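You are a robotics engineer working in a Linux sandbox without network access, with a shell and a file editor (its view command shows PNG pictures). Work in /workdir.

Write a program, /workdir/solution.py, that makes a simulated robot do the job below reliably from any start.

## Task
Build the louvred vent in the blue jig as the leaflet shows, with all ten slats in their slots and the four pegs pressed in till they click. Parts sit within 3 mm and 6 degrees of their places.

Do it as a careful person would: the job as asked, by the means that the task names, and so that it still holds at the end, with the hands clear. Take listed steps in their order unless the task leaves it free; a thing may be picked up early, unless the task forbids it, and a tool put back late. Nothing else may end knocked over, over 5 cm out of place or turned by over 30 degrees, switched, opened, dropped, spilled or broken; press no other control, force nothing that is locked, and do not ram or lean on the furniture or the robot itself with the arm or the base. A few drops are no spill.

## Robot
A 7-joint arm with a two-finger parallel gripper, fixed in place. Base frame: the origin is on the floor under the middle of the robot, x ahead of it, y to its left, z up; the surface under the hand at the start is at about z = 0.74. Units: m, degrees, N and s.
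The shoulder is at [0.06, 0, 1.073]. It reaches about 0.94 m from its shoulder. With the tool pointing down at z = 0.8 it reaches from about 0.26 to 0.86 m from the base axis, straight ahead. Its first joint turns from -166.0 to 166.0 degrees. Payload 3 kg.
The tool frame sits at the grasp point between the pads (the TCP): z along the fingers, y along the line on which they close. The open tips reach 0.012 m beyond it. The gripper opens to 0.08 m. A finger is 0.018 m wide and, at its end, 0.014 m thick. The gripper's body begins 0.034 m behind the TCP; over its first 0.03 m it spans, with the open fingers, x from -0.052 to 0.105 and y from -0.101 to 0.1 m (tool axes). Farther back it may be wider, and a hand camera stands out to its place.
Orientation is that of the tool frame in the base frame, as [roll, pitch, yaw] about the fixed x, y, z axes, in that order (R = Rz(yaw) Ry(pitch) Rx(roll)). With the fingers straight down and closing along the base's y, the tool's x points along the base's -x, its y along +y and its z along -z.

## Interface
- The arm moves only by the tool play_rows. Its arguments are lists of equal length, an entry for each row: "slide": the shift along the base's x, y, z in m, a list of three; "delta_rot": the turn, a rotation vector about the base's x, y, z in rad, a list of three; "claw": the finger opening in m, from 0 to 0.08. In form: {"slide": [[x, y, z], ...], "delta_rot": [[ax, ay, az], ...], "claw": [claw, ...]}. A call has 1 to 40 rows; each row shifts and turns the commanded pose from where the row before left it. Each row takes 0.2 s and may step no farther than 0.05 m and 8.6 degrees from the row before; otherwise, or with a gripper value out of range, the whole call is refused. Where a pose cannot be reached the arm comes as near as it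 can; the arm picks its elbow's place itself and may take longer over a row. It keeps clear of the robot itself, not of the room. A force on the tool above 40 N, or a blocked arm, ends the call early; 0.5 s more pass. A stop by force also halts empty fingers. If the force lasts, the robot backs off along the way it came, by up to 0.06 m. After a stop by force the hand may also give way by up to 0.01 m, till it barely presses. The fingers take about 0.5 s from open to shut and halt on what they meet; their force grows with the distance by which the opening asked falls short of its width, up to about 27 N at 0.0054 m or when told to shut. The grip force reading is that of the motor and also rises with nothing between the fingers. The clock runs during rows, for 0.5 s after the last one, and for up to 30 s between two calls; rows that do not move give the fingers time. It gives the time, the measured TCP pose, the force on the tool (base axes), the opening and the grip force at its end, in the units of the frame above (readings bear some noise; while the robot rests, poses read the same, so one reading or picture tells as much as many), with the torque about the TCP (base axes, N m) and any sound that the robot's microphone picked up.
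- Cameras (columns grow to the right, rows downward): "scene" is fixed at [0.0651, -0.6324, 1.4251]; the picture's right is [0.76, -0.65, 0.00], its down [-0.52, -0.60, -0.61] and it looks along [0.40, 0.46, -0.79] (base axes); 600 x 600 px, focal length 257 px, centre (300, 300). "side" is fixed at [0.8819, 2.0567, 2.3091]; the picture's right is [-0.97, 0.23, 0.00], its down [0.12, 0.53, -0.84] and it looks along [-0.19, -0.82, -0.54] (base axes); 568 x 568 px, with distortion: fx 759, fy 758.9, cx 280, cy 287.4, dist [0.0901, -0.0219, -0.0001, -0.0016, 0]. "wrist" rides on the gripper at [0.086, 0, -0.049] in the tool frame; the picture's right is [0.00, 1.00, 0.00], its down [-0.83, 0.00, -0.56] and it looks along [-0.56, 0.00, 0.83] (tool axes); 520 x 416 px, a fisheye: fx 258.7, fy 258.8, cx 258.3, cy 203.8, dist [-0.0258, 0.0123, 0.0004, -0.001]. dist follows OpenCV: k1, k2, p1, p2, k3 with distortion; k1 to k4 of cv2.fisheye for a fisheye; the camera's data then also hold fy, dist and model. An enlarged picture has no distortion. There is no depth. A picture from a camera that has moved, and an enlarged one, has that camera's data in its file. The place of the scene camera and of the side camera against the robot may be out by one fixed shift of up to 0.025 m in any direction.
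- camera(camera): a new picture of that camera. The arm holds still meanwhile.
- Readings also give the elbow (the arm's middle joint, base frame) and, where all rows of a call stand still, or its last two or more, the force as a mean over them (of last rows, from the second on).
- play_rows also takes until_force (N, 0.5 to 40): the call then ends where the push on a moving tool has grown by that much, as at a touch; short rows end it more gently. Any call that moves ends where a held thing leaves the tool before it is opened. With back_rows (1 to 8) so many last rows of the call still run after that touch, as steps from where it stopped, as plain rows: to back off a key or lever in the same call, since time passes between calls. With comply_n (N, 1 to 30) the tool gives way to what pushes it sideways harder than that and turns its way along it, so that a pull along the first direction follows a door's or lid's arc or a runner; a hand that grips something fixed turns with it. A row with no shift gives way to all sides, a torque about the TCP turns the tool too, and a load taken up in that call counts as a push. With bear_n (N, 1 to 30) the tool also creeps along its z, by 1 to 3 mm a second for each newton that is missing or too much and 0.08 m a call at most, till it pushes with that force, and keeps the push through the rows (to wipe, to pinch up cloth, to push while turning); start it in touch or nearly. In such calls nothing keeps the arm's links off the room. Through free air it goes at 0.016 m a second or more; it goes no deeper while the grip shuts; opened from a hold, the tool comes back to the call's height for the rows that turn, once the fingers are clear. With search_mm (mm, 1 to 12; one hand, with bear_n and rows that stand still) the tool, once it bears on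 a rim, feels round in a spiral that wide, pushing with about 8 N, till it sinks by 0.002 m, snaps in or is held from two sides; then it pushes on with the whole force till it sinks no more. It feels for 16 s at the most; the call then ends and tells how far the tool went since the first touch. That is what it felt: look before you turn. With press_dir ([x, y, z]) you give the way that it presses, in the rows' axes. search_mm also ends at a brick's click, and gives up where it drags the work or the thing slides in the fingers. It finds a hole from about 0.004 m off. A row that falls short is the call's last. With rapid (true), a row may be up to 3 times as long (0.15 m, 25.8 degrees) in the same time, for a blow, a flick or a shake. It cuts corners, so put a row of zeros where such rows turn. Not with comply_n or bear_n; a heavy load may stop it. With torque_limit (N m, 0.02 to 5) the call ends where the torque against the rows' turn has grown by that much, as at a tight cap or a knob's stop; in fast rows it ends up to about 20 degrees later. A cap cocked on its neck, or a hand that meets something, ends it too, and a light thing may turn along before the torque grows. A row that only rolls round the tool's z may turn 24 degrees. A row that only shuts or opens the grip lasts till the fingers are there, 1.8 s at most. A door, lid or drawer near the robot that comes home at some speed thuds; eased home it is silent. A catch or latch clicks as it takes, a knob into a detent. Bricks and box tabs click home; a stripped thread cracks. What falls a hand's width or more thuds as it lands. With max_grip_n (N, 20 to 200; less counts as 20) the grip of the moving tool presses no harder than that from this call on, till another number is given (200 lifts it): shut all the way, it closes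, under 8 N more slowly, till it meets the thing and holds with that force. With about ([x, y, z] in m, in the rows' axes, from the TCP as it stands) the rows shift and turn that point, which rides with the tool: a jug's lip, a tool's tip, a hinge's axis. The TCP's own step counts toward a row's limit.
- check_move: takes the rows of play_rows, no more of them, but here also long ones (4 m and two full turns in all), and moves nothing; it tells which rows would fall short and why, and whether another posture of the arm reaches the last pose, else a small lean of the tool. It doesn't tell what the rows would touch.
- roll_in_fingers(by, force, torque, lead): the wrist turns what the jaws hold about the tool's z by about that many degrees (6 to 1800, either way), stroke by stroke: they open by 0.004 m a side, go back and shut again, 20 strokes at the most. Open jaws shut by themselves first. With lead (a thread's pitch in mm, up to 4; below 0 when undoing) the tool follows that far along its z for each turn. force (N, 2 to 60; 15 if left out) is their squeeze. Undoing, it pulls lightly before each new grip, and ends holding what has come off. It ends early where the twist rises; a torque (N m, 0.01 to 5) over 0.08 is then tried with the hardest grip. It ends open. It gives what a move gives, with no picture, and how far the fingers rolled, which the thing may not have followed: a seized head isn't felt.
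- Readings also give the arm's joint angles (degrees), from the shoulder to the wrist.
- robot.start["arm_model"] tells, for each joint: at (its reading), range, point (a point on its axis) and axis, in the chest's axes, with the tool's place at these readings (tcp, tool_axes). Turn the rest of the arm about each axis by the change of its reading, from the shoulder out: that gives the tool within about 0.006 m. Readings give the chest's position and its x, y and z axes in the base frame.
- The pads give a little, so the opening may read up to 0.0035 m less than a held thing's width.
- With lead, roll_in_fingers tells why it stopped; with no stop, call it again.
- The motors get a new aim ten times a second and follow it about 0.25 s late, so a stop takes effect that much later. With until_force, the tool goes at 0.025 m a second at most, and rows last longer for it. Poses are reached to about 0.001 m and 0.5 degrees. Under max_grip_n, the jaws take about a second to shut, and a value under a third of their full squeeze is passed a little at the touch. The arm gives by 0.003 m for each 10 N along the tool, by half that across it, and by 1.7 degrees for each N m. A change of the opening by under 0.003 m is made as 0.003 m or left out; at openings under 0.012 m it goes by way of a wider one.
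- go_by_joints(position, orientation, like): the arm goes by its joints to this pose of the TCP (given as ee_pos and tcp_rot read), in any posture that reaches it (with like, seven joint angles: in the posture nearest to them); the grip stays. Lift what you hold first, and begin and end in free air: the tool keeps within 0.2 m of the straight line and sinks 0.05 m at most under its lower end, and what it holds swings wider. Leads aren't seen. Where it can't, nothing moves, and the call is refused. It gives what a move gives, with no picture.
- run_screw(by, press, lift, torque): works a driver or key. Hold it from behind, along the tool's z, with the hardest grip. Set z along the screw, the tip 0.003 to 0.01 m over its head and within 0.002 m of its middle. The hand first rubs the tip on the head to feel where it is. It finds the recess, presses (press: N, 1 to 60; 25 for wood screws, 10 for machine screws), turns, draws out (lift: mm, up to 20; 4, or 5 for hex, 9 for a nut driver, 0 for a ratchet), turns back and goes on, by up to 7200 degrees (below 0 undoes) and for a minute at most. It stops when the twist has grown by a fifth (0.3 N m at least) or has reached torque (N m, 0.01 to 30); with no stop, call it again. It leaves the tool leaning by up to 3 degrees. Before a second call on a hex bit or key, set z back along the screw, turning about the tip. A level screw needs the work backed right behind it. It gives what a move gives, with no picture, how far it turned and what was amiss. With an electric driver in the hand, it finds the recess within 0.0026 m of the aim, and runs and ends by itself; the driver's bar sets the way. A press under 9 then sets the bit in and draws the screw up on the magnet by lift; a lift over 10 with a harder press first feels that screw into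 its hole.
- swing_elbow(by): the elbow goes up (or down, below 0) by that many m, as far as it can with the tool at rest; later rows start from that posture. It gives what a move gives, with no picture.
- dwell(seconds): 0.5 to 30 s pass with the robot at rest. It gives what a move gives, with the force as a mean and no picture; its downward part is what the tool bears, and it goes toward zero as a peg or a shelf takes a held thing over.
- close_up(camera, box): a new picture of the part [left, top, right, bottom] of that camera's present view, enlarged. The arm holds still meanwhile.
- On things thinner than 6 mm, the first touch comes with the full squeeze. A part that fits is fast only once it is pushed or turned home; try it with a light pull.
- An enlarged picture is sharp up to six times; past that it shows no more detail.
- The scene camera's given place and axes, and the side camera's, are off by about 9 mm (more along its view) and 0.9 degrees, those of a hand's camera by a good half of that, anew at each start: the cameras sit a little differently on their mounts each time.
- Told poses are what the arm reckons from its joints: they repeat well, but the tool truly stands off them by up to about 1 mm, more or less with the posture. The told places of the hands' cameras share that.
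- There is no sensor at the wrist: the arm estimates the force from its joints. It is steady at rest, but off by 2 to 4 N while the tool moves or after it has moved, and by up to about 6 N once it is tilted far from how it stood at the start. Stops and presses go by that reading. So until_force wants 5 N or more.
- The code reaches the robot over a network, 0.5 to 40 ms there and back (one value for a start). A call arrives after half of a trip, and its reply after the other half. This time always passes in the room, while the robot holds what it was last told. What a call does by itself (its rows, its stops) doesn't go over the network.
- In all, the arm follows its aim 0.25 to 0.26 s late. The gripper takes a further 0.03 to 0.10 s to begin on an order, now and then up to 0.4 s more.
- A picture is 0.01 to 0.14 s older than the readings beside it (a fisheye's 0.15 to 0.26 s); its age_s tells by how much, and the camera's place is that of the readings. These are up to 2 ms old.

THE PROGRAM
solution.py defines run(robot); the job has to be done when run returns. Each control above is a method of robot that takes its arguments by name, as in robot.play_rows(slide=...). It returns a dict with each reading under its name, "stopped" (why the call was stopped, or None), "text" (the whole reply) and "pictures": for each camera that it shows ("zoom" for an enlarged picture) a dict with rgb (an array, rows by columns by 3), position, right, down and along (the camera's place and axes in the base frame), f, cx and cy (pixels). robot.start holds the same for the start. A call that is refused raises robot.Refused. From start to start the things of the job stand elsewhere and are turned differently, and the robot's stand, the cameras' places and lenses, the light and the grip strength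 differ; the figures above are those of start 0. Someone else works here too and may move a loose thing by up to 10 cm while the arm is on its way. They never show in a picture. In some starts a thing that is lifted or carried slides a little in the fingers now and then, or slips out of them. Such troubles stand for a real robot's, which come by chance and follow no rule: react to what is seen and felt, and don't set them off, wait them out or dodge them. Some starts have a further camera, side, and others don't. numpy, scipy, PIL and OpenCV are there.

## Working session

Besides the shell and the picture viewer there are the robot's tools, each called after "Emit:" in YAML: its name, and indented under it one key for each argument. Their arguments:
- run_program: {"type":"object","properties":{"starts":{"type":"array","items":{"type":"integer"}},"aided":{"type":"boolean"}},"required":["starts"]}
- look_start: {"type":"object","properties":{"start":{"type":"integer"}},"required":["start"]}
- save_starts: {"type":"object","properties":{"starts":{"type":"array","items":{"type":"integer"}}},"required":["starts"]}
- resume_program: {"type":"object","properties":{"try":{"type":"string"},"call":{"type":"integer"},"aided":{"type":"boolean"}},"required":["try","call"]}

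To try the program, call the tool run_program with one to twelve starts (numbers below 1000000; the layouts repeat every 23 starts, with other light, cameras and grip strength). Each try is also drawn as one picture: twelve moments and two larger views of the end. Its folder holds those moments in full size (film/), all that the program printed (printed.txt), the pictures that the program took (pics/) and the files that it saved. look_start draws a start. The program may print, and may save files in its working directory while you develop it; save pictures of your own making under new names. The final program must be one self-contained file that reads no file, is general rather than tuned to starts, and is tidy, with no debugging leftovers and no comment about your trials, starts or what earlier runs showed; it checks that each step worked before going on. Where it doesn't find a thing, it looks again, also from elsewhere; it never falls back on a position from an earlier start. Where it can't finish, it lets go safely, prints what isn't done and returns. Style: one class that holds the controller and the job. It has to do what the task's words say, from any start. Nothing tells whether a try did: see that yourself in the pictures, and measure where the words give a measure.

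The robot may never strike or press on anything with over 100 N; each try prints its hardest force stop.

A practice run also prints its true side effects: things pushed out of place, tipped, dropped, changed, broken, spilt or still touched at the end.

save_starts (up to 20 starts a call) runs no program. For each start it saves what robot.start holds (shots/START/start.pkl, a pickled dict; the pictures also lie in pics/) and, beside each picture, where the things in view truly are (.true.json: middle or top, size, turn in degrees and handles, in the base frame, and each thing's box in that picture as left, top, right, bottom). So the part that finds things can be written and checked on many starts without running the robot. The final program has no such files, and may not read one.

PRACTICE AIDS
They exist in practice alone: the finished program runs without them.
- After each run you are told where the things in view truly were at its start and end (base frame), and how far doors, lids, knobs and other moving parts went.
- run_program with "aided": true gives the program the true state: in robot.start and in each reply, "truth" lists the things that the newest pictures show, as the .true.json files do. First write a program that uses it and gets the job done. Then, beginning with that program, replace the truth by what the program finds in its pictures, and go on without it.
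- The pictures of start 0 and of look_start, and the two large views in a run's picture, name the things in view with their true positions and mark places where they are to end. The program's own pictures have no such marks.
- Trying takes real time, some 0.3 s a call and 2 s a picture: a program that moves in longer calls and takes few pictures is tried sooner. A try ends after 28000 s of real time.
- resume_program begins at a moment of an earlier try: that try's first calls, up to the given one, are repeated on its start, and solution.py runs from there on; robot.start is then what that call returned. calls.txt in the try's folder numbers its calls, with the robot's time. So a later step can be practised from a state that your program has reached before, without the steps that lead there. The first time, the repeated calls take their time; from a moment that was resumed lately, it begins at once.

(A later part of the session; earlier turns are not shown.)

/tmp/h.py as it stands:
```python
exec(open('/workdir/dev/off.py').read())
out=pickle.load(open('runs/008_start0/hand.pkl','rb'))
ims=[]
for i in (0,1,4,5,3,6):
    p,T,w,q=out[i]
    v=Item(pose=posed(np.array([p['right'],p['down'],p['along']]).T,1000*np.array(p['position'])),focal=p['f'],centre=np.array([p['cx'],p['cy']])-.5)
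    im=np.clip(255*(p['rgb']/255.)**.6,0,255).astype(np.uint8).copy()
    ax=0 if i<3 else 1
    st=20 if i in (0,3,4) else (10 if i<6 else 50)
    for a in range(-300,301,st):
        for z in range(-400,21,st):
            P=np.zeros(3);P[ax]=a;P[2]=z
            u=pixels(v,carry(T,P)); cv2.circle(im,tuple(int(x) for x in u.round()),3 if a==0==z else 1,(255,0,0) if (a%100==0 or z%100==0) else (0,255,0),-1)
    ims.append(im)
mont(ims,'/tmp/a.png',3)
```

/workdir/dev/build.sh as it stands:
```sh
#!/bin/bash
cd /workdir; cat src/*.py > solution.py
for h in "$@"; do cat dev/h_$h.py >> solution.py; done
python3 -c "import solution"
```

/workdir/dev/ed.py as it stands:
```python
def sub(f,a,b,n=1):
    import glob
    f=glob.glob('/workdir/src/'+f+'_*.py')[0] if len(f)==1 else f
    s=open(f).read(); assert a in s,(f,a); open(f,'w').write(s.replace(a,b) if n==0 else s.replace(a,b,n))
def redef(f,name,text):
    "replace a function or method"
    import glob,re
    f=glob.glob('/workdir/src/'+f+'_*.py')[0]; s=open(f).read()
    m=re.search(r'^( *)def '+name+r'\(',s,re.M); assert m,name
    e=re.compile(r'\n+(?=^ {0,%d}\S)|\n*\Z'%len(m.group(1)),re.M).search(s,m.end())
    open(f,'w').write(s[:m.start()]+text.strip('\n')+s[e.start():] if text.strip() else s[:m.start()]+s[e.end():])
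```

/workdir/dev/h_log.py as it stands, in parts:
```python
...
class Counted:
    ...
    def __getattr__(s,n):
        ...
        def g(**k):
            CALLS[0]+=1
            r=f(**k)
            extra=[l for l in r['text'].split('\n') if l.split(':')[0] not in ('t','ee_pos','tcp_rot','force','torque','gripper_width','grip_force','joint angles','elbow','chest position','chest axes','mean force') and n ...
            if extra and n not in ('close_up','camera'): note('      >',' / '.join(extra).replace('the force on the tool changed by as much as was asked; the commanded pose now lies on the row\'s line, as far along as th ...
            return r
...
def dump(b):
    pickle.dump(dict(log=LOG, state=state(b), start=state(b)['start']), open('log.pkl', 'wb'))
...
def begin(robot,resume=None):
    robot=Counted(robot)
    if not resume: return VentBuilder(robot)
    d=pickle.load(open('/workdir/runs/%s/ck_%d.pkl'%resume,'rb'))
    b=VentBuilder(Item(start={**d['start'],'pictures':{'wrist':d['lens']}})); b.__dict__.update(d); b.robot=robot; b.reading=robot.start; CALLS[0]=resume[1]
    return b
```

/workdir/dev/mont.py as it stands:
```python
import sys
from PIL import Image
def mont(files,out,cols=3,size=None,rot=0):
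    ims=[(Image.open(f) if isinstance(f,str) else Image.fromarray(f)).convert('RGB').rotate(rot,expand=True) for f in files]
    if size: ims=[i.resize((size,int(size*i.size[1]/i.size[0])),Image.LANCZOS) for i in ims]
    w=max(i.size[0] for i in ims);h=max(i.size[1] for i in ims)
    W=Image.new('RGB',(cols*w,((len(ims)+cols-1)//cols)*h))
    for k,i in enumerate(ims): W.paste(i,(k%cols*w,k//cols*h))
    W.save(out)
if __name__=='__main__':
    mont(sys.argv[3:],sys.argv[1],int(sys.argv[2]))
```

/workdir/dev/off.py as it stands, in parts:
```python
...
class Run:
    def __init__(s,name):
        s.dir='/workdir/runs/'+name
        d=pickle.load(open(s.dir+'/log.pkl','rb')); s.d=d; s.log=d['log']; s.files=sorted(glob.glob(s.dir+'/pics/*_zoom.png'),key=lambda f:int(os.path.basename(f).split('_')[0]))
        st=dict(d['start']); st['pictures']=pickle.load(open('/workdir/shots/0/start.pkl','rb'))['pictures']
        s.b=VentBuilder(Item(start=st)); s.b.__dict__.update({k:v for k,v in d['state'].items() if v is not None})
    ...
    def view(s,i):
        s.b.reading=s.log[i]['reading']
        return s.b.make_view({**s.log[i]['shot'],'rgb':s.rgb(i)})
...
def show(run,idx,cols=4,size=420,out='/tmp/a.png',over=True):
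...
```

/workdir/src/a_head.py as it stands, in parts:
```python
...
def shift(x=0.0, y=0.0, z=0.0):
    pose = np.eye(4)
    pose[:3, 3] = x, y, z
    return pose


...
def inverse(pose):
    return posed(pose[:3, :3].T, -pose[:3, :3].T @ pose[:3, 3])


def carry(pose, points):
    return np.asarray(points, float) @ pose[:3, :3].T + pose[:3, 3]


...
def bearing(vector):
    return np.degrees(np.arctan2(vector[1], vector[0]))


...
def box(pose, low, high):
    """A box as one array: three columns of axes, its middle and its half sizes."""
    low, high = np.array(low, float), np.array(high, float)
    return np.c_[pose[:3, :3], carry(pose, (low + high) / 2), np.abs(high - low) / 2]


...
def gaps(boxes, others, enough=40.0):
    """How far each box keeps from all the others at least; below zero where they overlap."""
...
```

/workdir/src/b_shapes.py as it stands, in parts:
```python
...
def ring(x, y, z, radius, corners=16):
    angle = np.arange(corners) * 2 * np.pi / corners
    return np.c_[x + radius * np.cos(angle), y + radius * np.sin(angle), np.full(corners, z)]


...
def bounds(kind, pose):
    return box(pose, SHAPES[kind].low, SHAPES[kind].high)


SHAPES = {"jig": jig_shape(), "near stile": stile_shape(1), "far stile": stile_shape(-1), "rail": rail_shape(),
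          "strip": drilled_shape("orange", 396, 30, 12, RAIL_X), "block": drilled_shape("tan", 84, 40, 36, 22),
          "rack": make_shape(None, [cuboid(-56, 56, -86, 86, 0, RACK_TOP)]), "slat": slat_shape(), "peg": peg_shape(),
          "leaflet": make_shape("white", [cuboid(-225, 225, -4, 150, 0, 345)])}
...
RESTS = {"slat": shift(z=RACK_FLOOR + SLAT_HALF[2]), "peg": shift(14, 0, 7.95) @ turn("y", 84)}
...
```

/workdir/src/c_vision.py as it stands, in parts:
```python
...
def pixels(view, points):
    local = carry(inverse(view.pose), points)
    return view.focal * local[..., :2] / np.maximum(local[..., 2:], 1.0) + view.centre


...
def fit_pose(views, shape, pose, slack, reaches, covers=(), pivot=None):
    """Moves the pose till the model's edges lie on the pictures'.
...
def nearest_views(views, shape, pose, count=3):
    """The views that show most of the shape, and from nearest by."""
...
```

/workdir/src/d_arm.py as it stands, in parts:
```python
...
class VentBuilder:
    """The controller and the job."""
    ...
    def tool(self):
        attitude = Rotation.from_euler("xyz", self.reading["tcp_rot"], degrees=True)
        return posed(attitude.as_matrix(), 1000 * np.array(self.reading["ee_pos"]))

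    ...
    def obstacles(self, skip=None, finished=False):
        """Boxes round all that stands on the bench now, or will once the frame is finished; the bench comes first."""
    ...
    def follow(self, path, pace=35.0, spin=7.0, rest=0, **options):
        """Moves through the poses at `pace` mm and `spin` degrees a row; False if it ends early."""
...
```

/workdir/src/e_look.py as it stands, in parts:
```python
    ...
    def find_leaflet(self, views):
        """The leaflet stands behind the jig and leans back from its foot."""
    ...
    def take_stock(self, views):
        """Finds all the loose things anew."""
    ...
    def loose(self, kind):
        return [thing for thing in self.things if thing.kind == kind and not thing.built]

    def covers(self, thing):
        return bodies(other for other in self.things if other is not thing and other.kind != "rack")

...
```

View /tmp/a.png

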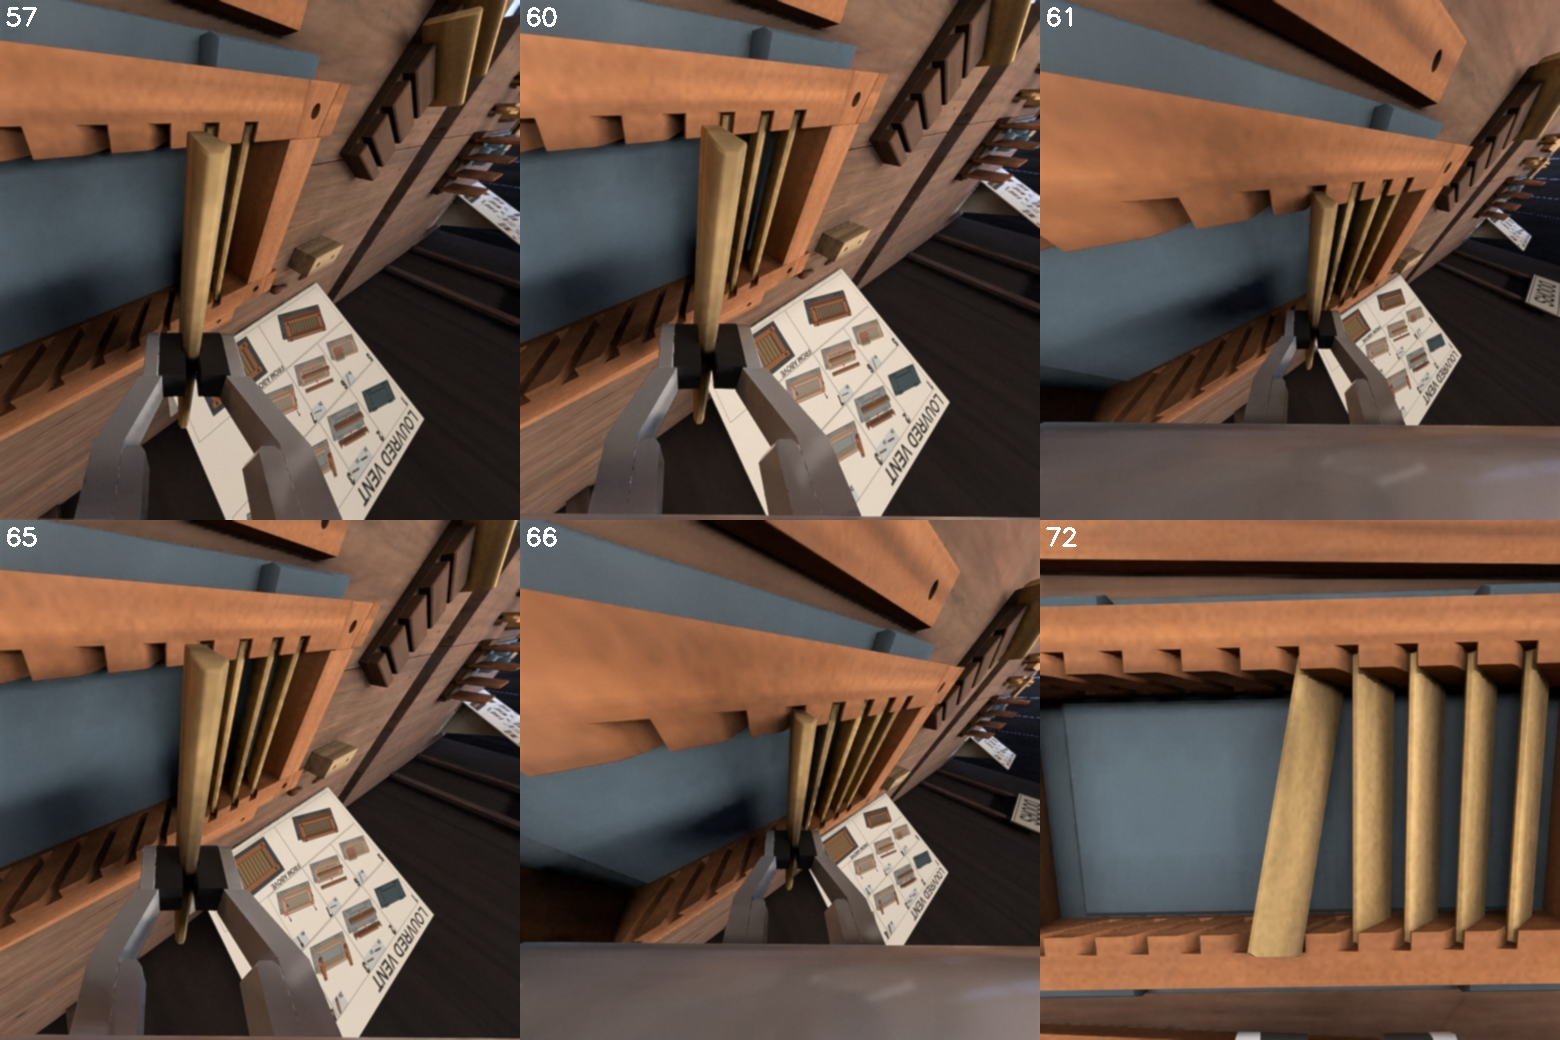

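```bash
cd /workdir && python3 - <<'E'
exec(open('dev/ed.py').read())
sub('dev/h_log.py',"'mean force')","'mean force','stops so far')")
E
cat > dev/n.sh <<'E'
#!/bin/bash
# n.sh run from to
sed -e 's# / stops so far[^/]*##; s#stops so far[^/]*/ ##' /workdir/runs/$1/notes.txt | grep -v -e posture -e measure -e 'stops so far' -e 'stopped in row [0-9]*: force$' | awk -v a=${2:-0} -v b=${3:-99999} '{n=substr($1,2)+0; if(n>=a&&n<=b)print}' | cut -c1-170
E
chmod +x dev/n.sh; sed -n 68,75p runs/017_start2/calls.txt | cut -c1-300; dev/n.sh 017_start2 470 660 | head -70; dev/n.sh 017_start9 170
```

```text
68 118.9 s play_rows
69 119.8 s play_rows
70 121.6 s play_rows
71 122.3 s play_rows
72 123.7 s play_rows
73 125.0 s play_rows
74 127.0 s play_rows
75 127.0 s close_up
[475]   placed 76 0.97 (-0.01 0 -0.09 0 0.05 -0.02)
[476] CHECKPOINT slat 10 476 t 759.3
[484] pick strip 80 share 1.0 1.0 (0.13 -0.03 -0 0 0 0.01) 36 (0 0 21.4 0 12 0)
[488]   grip 28.8 (-0.23 0.23 0.08 -0.2 0.11 0.09) [-0.4, 1.6, -2.1]
[492]   in hand 81 0.72 (-0 0.34 0.09) 28.8
[496]   down (0 0) 0.37 [0.1, 0.9, 3.2]
[501]   placed 82 0.94 (-0.37 0.13 0.19 -0 -0.15 -0.02) (0.39 0.21 0.69)
[502] CHECKPOINT near cover strip 502 t 797.9
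[510] pick strip 86 share 0.88 0.9 (-0.03 -0.01 0 -0 -0 -0.04) 46 (0 0 15 0 0 180)
[514]   grip 29.3 (-0.06 0.06 -0.06 0.08 -0.21 -0.2) [-0.3, 0.7, -0.5]
[518]   in hand 87 0.92 (-0 0.08 0.25) 29.3
[523]   down (0 0) 0.24 [1.1, -0.6, 0.1]
[528]   placed 88 0.93 (0.51 0.75 -0 0 0.18 -0.08) (0.57 1.03 0.61)
[529] CHECKPOINT far cover strip 529 t 840.5
[529] hole (0.04 -0.95 -12.13)
[532] pick peg 89 share 0.96 0.96 (0 -0.18 0.04 -0.27 -0 0.03) 30 (-7.1 0 9.19 0 -50 0)
[541]   grip 14.7 (-0.06 -0.22 -0.31 0.21 -0.08 -0.02) [1.0, -1.4, -2.2]
[546]   in hand 90 0.66 (-0.96 2.25 -2.24) 14.5
[546]   SLID
[551]   down (0 0) 21.89 [1.6, -2.4, -2.1]
[553]   in hand 91 0.85 (1.49 0.19 -0.1) 14.5
[553]   SLID
[558]   down (1.6 0) -1.54 [3.2, -0.5, 2.4]
[568]   touch (-0.1 -0.52 18.92)
[575]       > heard: snap
[576]   pressed True (0.8 0.48 -0.18) 21.4
[578] CHECKPOINT peg 1 578 t 919.1
[578] hole (-0.99 0.38 -12.56)
[581] pick peg 92 share 0.89 0.88 (0.04 -0.01 0.37 0.08 -0 -0.01) 30 (-7.1 0 9.19 0 -50 0)
[590]   grip 14.7 (-0.76 0.61 0.27 0.04 -0.1 0.24) [1.2, -2.1, -0.8]
[594]   in hand 93 0.82 (0.49 -0.41 -1.37) 14.7
[594]   SLID
[599]   down (0 0) 8.93 [2.7, 0.9, -0.6]
[601]   in hand 94 0.67 (-1.52 1.22 -1.24) 14.7
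[601]   SLID
[606]   down (1.6 0) 21.62 [3.0, -1.5, 0.4]
[608]   in hand 95 0.9 (2.01 -0.89 -1.28) 14.7
[608]   SLID
[613]   down (0.8 1.39) 20.88 [1.0, 0.5, 0.2]
[615]   in hand 96 0.87 (0.62 -0.33 -1.19) 14.7
[620]   down (-0.8 1.39) 20.98 [2.0, -0.3, -1.7]
[622]   in hand 97 0.9 (0.45 -0.28 -0.82) 14.7
[627]   down (-1.6 0) 8.38 [1.3, -1.2, 0.3]
[629]   in hand 98 0.68 (-1.63 0.83 0.2) 14.7
[629]   SLID
[632]   down (-0.8 -1.39) 21.39 [2.4, -0.5, -1.7]
[634]   in hand 99 0.9 (1.88 -0.97 -0.75) 14.7
[634]   SLID
[639]   down (0.8 -1.39) 20.63 [0.9, -0.6, 0.3]
[641]   in hand 100 0.89 (0.31 -0.22 -0.36) 14.7
[646]   down (3.2 0) 21.03 [1.9, 0.4, -0.5]
[648]   in hand 101 0.87 (0.19 -0.17 -0.26) 14.7
[653]   down (2.59 1.88) 20.63 [1.4, -0.4, -1.6]
[655]   in hand 102 0.89 (0.24 -0.12 -0.65) 14.7
[659]   down (0.99 3.04) 20.73 [1.1, -1.2, 1.0]
[170]   down (0 0) 0.93 [-0.5, 1.7, 0.5]
[175]   placed 40 0.77 (0.16 -0.49 0.18 0 0.09 -0.04) (0.23 0.56 0.33)
[176] CHECKPOINT left rail 176 t 302.0
[178] pick rail 41 share 0.93 0.93 (-0.27 0.78 0 0 -0 0.14) 52 (-40 0 37.7 -49.61 0 173.03)
[187]   grip 36.1 (-0.6 -0.07 -0.14 0.1 -0.24 -0.27) [0.4, 0.9, 0.3]
[191] SETBACK the rail slipped out of the fingers
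```

```bash
cd /workdir && grep -n '^\[7[012]\]' runs/017_start2/notes.txt | cut -c1-300; tail -4 runs/017_start9/notes.txt | cut -c1-300; cat > /tmp/s.py <<'E'
exec(open('/workdir/dev/off.py').read())
show('017_start2',[24,25,26,90,91,93,94,95,98,144,156,168],cols=4,size=400,over=False)
E
python3 /tmp/s.py
```

```text
10:[70]   down (0, 0) -0.32 [0.9, 1.3, 0.8]
11:[71]       > stops so far: 1, the hardest at 45 N / stopped in row 1: the force on the tool passed its limit at 45 N (the readings are from after the stop); the commanded pose is now the measured one
12:[72]       > stops so far: 1, the hardest at 45 N
[187]   grip 36.1 (-0.6 -0.07 -0.14 0.1 -0.24 -0.27) [0.4, 0.9, 0.3]
[189] posture (-37.5 70 -28.5 52.7 66 54.2 96.3) (-51.61 66.17 0.09 55.09 37.09 44.61 103.07)
[191]       > stopped in row 9: the held thing left the tool; the commanded pose is now the measured one
[191] SETBACK the rail slipped out of the fingers
```

View /tmp/a.png

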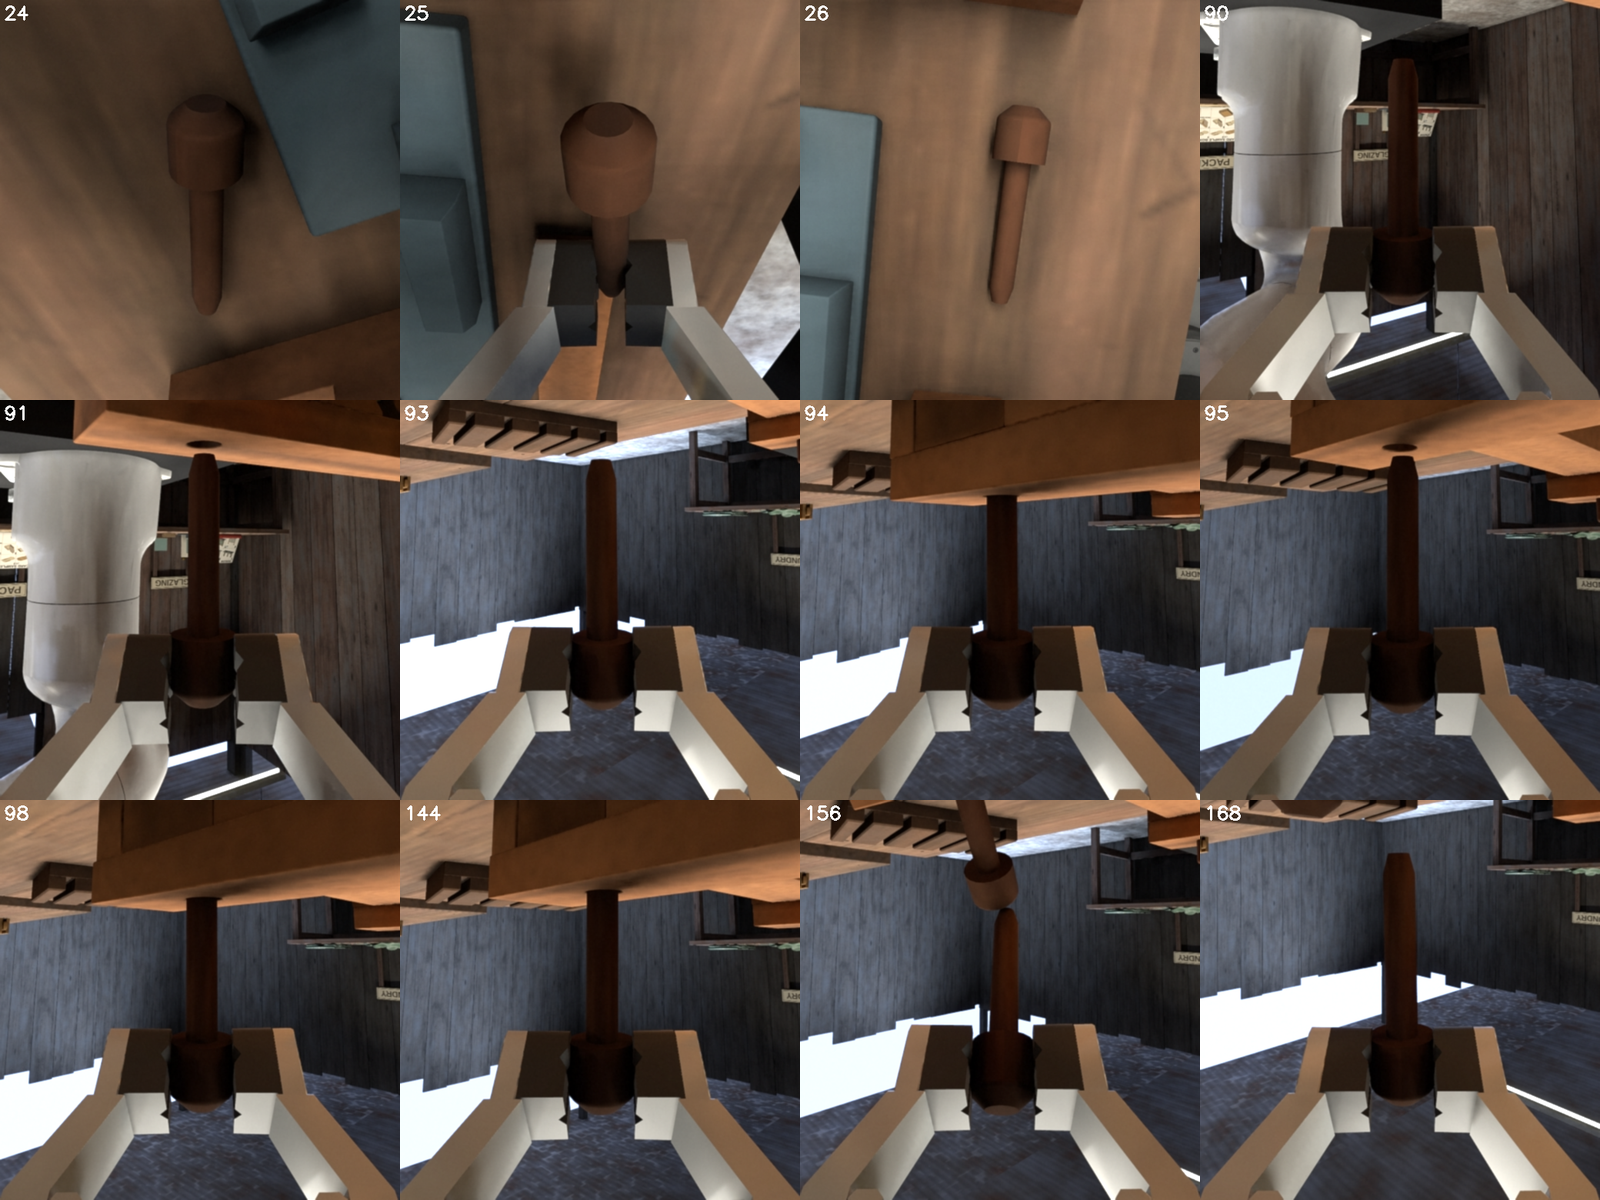

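```bash
cd /workdir && cat > dev/h_x.py <<'E'

def run(robot):
    b = begin(robot,('017_start9',176)); b.aim=b.tool; b.opening=0
    for k in range(10):
        r=robot.camera(camera='wrist'); 
        t=[t for t in r['truth'] if 'rail' in t['name']] if isinstance(r['truth'],list) else [t for t in r['truth']['things'] if 'rail' in t['name']]
        print(b.reading['t'],b.width,b.reading['grip_force'],b.reading['force'],b.tool[:3,3],[(carry(inverse(b.tool),1000*np.array(x['centre'])),x['yaw'],x['tilt']) for x in t])
        b.follow([shift(z=5)@b.aim])
E
bash dev/build.sh log x; rm -f notes.txt
```

```text
(no output)
```

Emit:
resume_program:
  try: "017_start9"
  call: 190
  aided: true

```text
start 9: the program ran to its end; ended at 333 s after 20 calls; force stops 0; side effects: lv rail1 is still touched; picture: runs/018_start9/film.png
truly, at the start (base frame, m): near louvre stile middle [0.518, 0.154, 0.76], turned 176.0 degrees; dovetailed rail middle [0.538, 0.295, 0.76], turned -11.0 degrees; cover strip middle [0.355, -0.091, 0.746], turned -91.0 degrees; louvre slat middle [0.316, 0.324, 0.77], turned 179.0 degrees; louvre slat middle [0.349, 0.322, 0.77], turned 179.0 degrees; louvre slat middle [0.382, 0.321, 0.77], turned 180.0 degrees; louvre slat middle [0.415, 0.319, 0.77], turned 178.0 degrees; louvre slat middle [0.448, 0.317, 0.77], turned 179.0 degrees; far louvre stile middle [0.559, -0.363, 0.76], turned 4.0 degrees; dovetailed rail middle [0.659, -0.625, 0.76], turned -88.0 degrees; cover strip middle [0.683, -0.113, 0.746], turned -90.0 degrees; louvre slat middle [0.313, -0.541, 0.77], turned 180.0 degrees; louvre slat middle [0.346, -0.543, 0.77], turned 180.0 degrees; louvre slat middle [0.379, -0.545, 0.77], turned 180.0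 degrees; louvre slat middle [0.412, -0.546, 0.77], turned 180.0 degrees; louvre slat middle [0.445, -0.548, 0.77], turned 180.0 degrees
truly, at the end (base frame, m): near louvre stile middle [0.415, -0.111, 0.769], turned -90.0 degrees; dovetailed rail middle [0.495, 0.058, 0.769], turned 90.0 degrees; cover strip middle [0.355, -0.091, 0.746], turned -91.0 degrees; louvre slat middle [0.316, 0.324, 0.77], turned 179.0 degrees; louvre slat middle [0.349, 0.322, 0.77], turned 179.0 degrees; louvre slat middle [0.382, 0.321, 0.77], turned 180.0 degrees; louvre slat middle [0.415, 0.319, 0.77], turned 178.0 degrees; louvre slat middle [0.448, 0.317, 0.77], turned 179.0 degrees; far louvre stile middle [0.575, -0.11, 0.769], turned -90.0 degrees; dovetailed rail middle [0.659, -0.624, 0.863], turned -89.0 degrees; cover strip middle [0.683, -0.113, 0.746], turned -90.0 degrees; louvre slat middle [0.313, -0.541, 0.77], turned 180.0 degrees; louvre slat middle [0.346, -0.543, 0.77], turned 180.0 degrees; louvre slat middle [0.379, -0.545, 0.77], turned 180.0 degrees; louvre slat middle [0.412, -0.546, 0.77], turned 180.0 degrees; louvre slat middle [0.445, -0.548, 0.77], turned 180.0 degrees
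325.5 36.1 26.6 [-0.4, 1.5, -1.3] [ 620.3 -625.2  832. ] [(array([-124.45, -686.25,   -2.06]), 90.0, 0), (array([23.36, -0.12, 35.74]), -89.0, 0)]
326.3 36.1 26.7 [-0.3, 1.1, -1.1] [ 620.1 -625.1  836.3] [(array([-125.54, -686.32,    2.33]), 90.0, 0), (array([23.37,  0.05, 36.1 ]), -89.0, 0)]
327.0 36.1 26.9 [-0.1, 1.6, -0.7] [ 620.3 -624.9  841.6] [(array([-128.51, -686.11,    7.92]), 90.0, 0), (array([23.03,  0.31, 36.25]), -89.0, 0)]
327.8 36.1 27.2 [-0.4, 0.9, -0.6] [ 620.3 -624.8  846.2] [(array([-130.94, -686.  ,   11.82]), 90.0, 0), (array([23.24,  0.41, 35.9 ]), -89.0, 0)]
328.5 36.1 27.1 [-0.6, 1.3, -0.4] [ 620.5 -624.8  851.5] [(array([-133.92, -686.01,   15.02]), 90.0, 0), (array([22.92,  0.34, 36.05]), -89.0, 0)]
329.2 36.1 27.6 [-0.8, 1.1, -0.8] [ 620.4 -624.9  856.1] [(array([-137.28, -685.88,   19.54]), 90.0, 0), (array([23.21,  0.24, 35.77]), -89.0, 0)]
329.9 36.1 27.3 [-0.3, 1.2, -0.5] [ 620.2 -625.3  861. ] [(array([-139.69, -686.26,   23.82]), 90.0, 0), (array([23.45, -0.16, 35.8 ]), -89.0, 0)]
330.7 36.1 27.1 [-1.0, 1.3, -0.4] [ 620.5 -624.8  866.4] [(array([-141.79, -685.99,   27.67]), 90.0, 0), (array([22.97,  0.34, 35.97]), -89.0, 0)]
331.4 36.1 27.2 [-0.7, 0.7, -0.6] [ 620.6 -624.8  871.5] [(array([-145.59, -685.74,   32.51]), 90.0, 0), (array([22.83,  0.33, 36.  ]), -89.0, 0)]
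332.2 36.1 27.0 [-0.8, 1.3, -0.1] [ 620.4 -624.6  876.2] [(array([-146.89, -685.71,   37.23]), 90.0, 0), (array([23.15,  0.6 , 35.85]), -89.0, 0)]
```

```bash
cd /workdir
cat > dev/worlds.py <<'E'
exec(open('/workdir/dev/off.py').read())
def worlds(only=None):
    f='/workdir/dev/worlds.pkl'
    if not os.path.exists(f):
        W={}
        for s,d in [(0,'010_start0')]+[(s,f'016_start{s}') for s in (2,4,6,8,9,10)]:
            ck=min(glob.glob('/workdir/runs/'+d+'/ck_*.pkl'),key=lambda f:int(f.split('_')[-1][:-4])); W[s]=pickle.load(open(ck,'rb'))
        for s in (1,3,5,7,11,12):
            r=Run(f'009_start{s}'); b=r.b
            views=[r.view(i) for i in range(len(r.log)-10,len(r.log))]
            b.fixtures = [box(b.jig, c.min(0), c.max(0)) for c in SHAPES["jig"].solids]; b.find_leaflet(views); b.take_stock(views)
            W[s]={k:v for k,v in b.__dict__.items() if k not in('robot','reading','start')}; W[s]['start']=r.d['start']
        pickle.dump(W,open(f,'wb'))
    W=pickle.load(open(f,'rb'))
    for s in sorted(W):
        if only and s not in only: continue
        d=W[s]; b=VentBuilder(Item(start={**d['start'],'pictures':{'wrist':d['lens']}})); b.__dict__.update(d); b.held=None; yield s,b
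def rel(b,T,kind): T=inverse(b.jig)@T@inverse(RESTS.get(kind,np.eye(4))); return '(%d,%d,%d)'%(*T[:2,3],bearing(T[:3,0]))
def plan_picture(b,name):
    im=np.full((330,660,3),255,np.uint8); J=inverse(b.jig)
    P=lambda p:(carry(J,p)[...,:2]*(.5,-.5)+(330,200)).astype(np.int32)
    for o in b.obstacles()[1:]:
        c=np.array([o[:,3]+o[:,:3]@(o[:,4]*s) for s in product((1,-1),repeat=3)])
        cv2.polylines(im,[cv2.convexHull(P(c))],True,(255,0,0) if abs(o[:,4].max()-30)<.1 else (0,0,0),1)
    for t in b.loose('peg'): cv2.circle(im,tuple(int(v) for v in P(carry(t.pose,(0,0,8)))),4,(255,0,0),-1)
    for r in (260,860): cv2.polylines(im,[P(ring(0,0,740,r,200))],True,(0,160,255),1)
    cv2.putText(im,str(name),(5,25),0,.8,(0,0,0),2); return im
E
cat > /tmp/s.py <<'E'
exec(open('/workdir/dev/worlds.py').read())
ims=[plan_picture(b,s) for s,b in worlds((0,4,5,6,7,8,10,11,12,3))]
cv2.imwrite('/tmp/a.png',np.vstack([np.hstack(ims[i:i+2]) for i in range(0,10,2)])[...,::-1])
E
python3 /tmp/s.py
```

```text
(no output)
```

View /tmp/a.png

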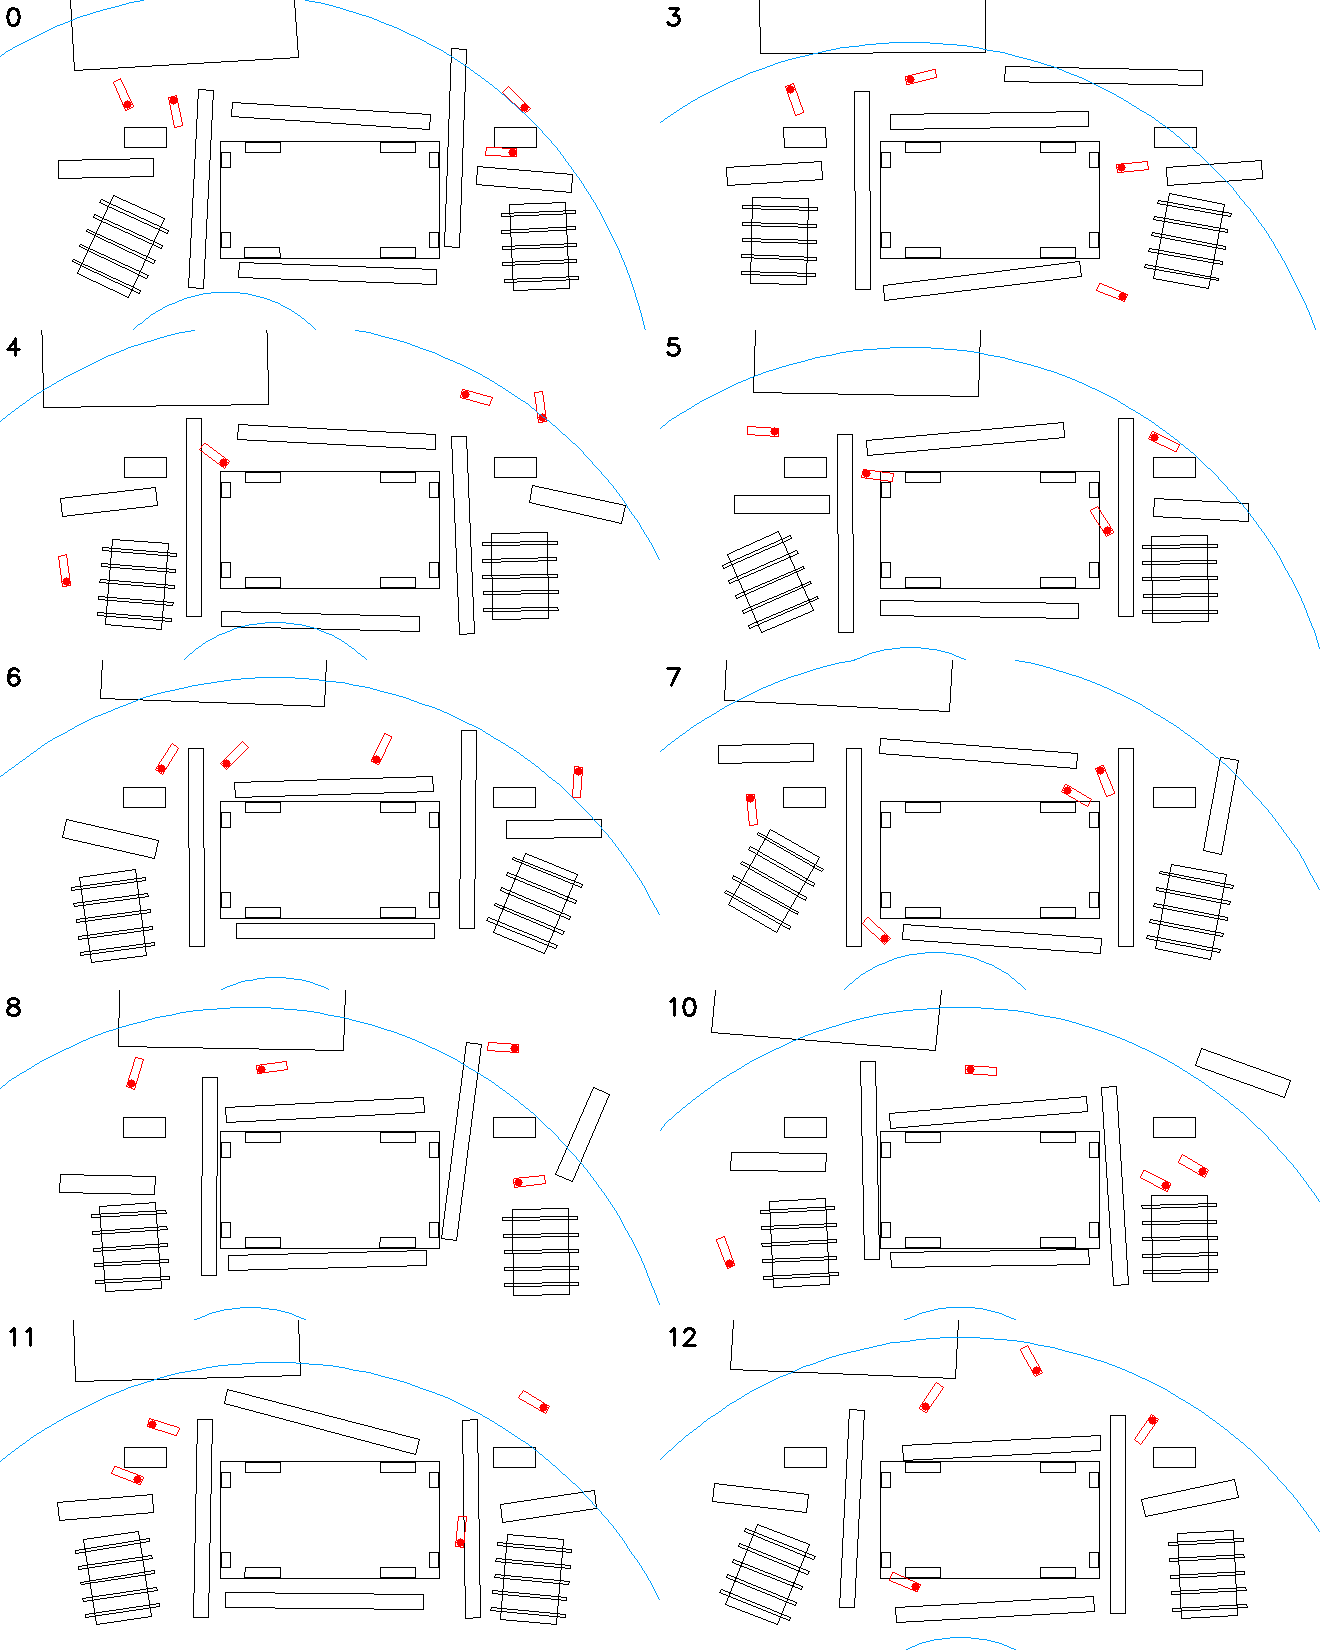

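```bash
cd /workdir && cat > /tmp/s.py <<'E'
exec(open('/workdir/dev/worlds.py').read())
ims=[]
for s,b in worlds((5,7,11,12)):
    r=Run(f'009_start{s}'); views=[r.view(i) for i in range(len(r.log)-10,len(r.log))]
    for t in b.loose('peg'):
        if gaps(np.array([[bounds('peg',t.pose)]]),b.obstacles(t)[1:]).min()<0:
            near=nearest_views(views,SHAPES['peg'],t.pose)
            p,share=fit_pose(near,SHAPES['peg'],t.pose,(4,4,4,15,15,0),(8,4,2,1),b.covers(t))
            print(s,rel(b,t.pose,'peg'),share,carry(inverse(b.jig)@p,[(0,0,8),(0,0,-44)]).ravel())
            for v in near[-2:]:
                c=pixels(v,carry(t.pose,(0,0,-14))); im=cv2.getRectSubPix(np.clip(v.image*1.5,0,255).astype(np.uint8),(130,130),tuple(float(x) for x in c)); ims.append(cv2.resize(im,None,fx=3,fy=3,interpolation=cv2.INTER_CUBIC))
mont(ims,'/tmp/a.png',6,240)
E
python3 /tmp/s.py
```

```text
5 (223,17,-57) 0.7080745341614907 [235.73  -0.93   0.11 208.27  42.79   6.34]
5 (-224,108,171) 0.7110187110187111 [-246.46  112.23   -0.07 -195.95  102.95    8.07]
7 (173,128,150) 0.7706611570247934 [154.17 139.79  -0.22 196.39 110.64   8.24]
11 (262,-23,-95) 0.6309859154929578 [260.2  -45.32   0.5  264.91   5.95  -6.8 ]
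12 (-169,-124,-22) 0.6959619952494062 [-149.72 -133.17   -0.11 -195.4  -109.55    7.64]
```

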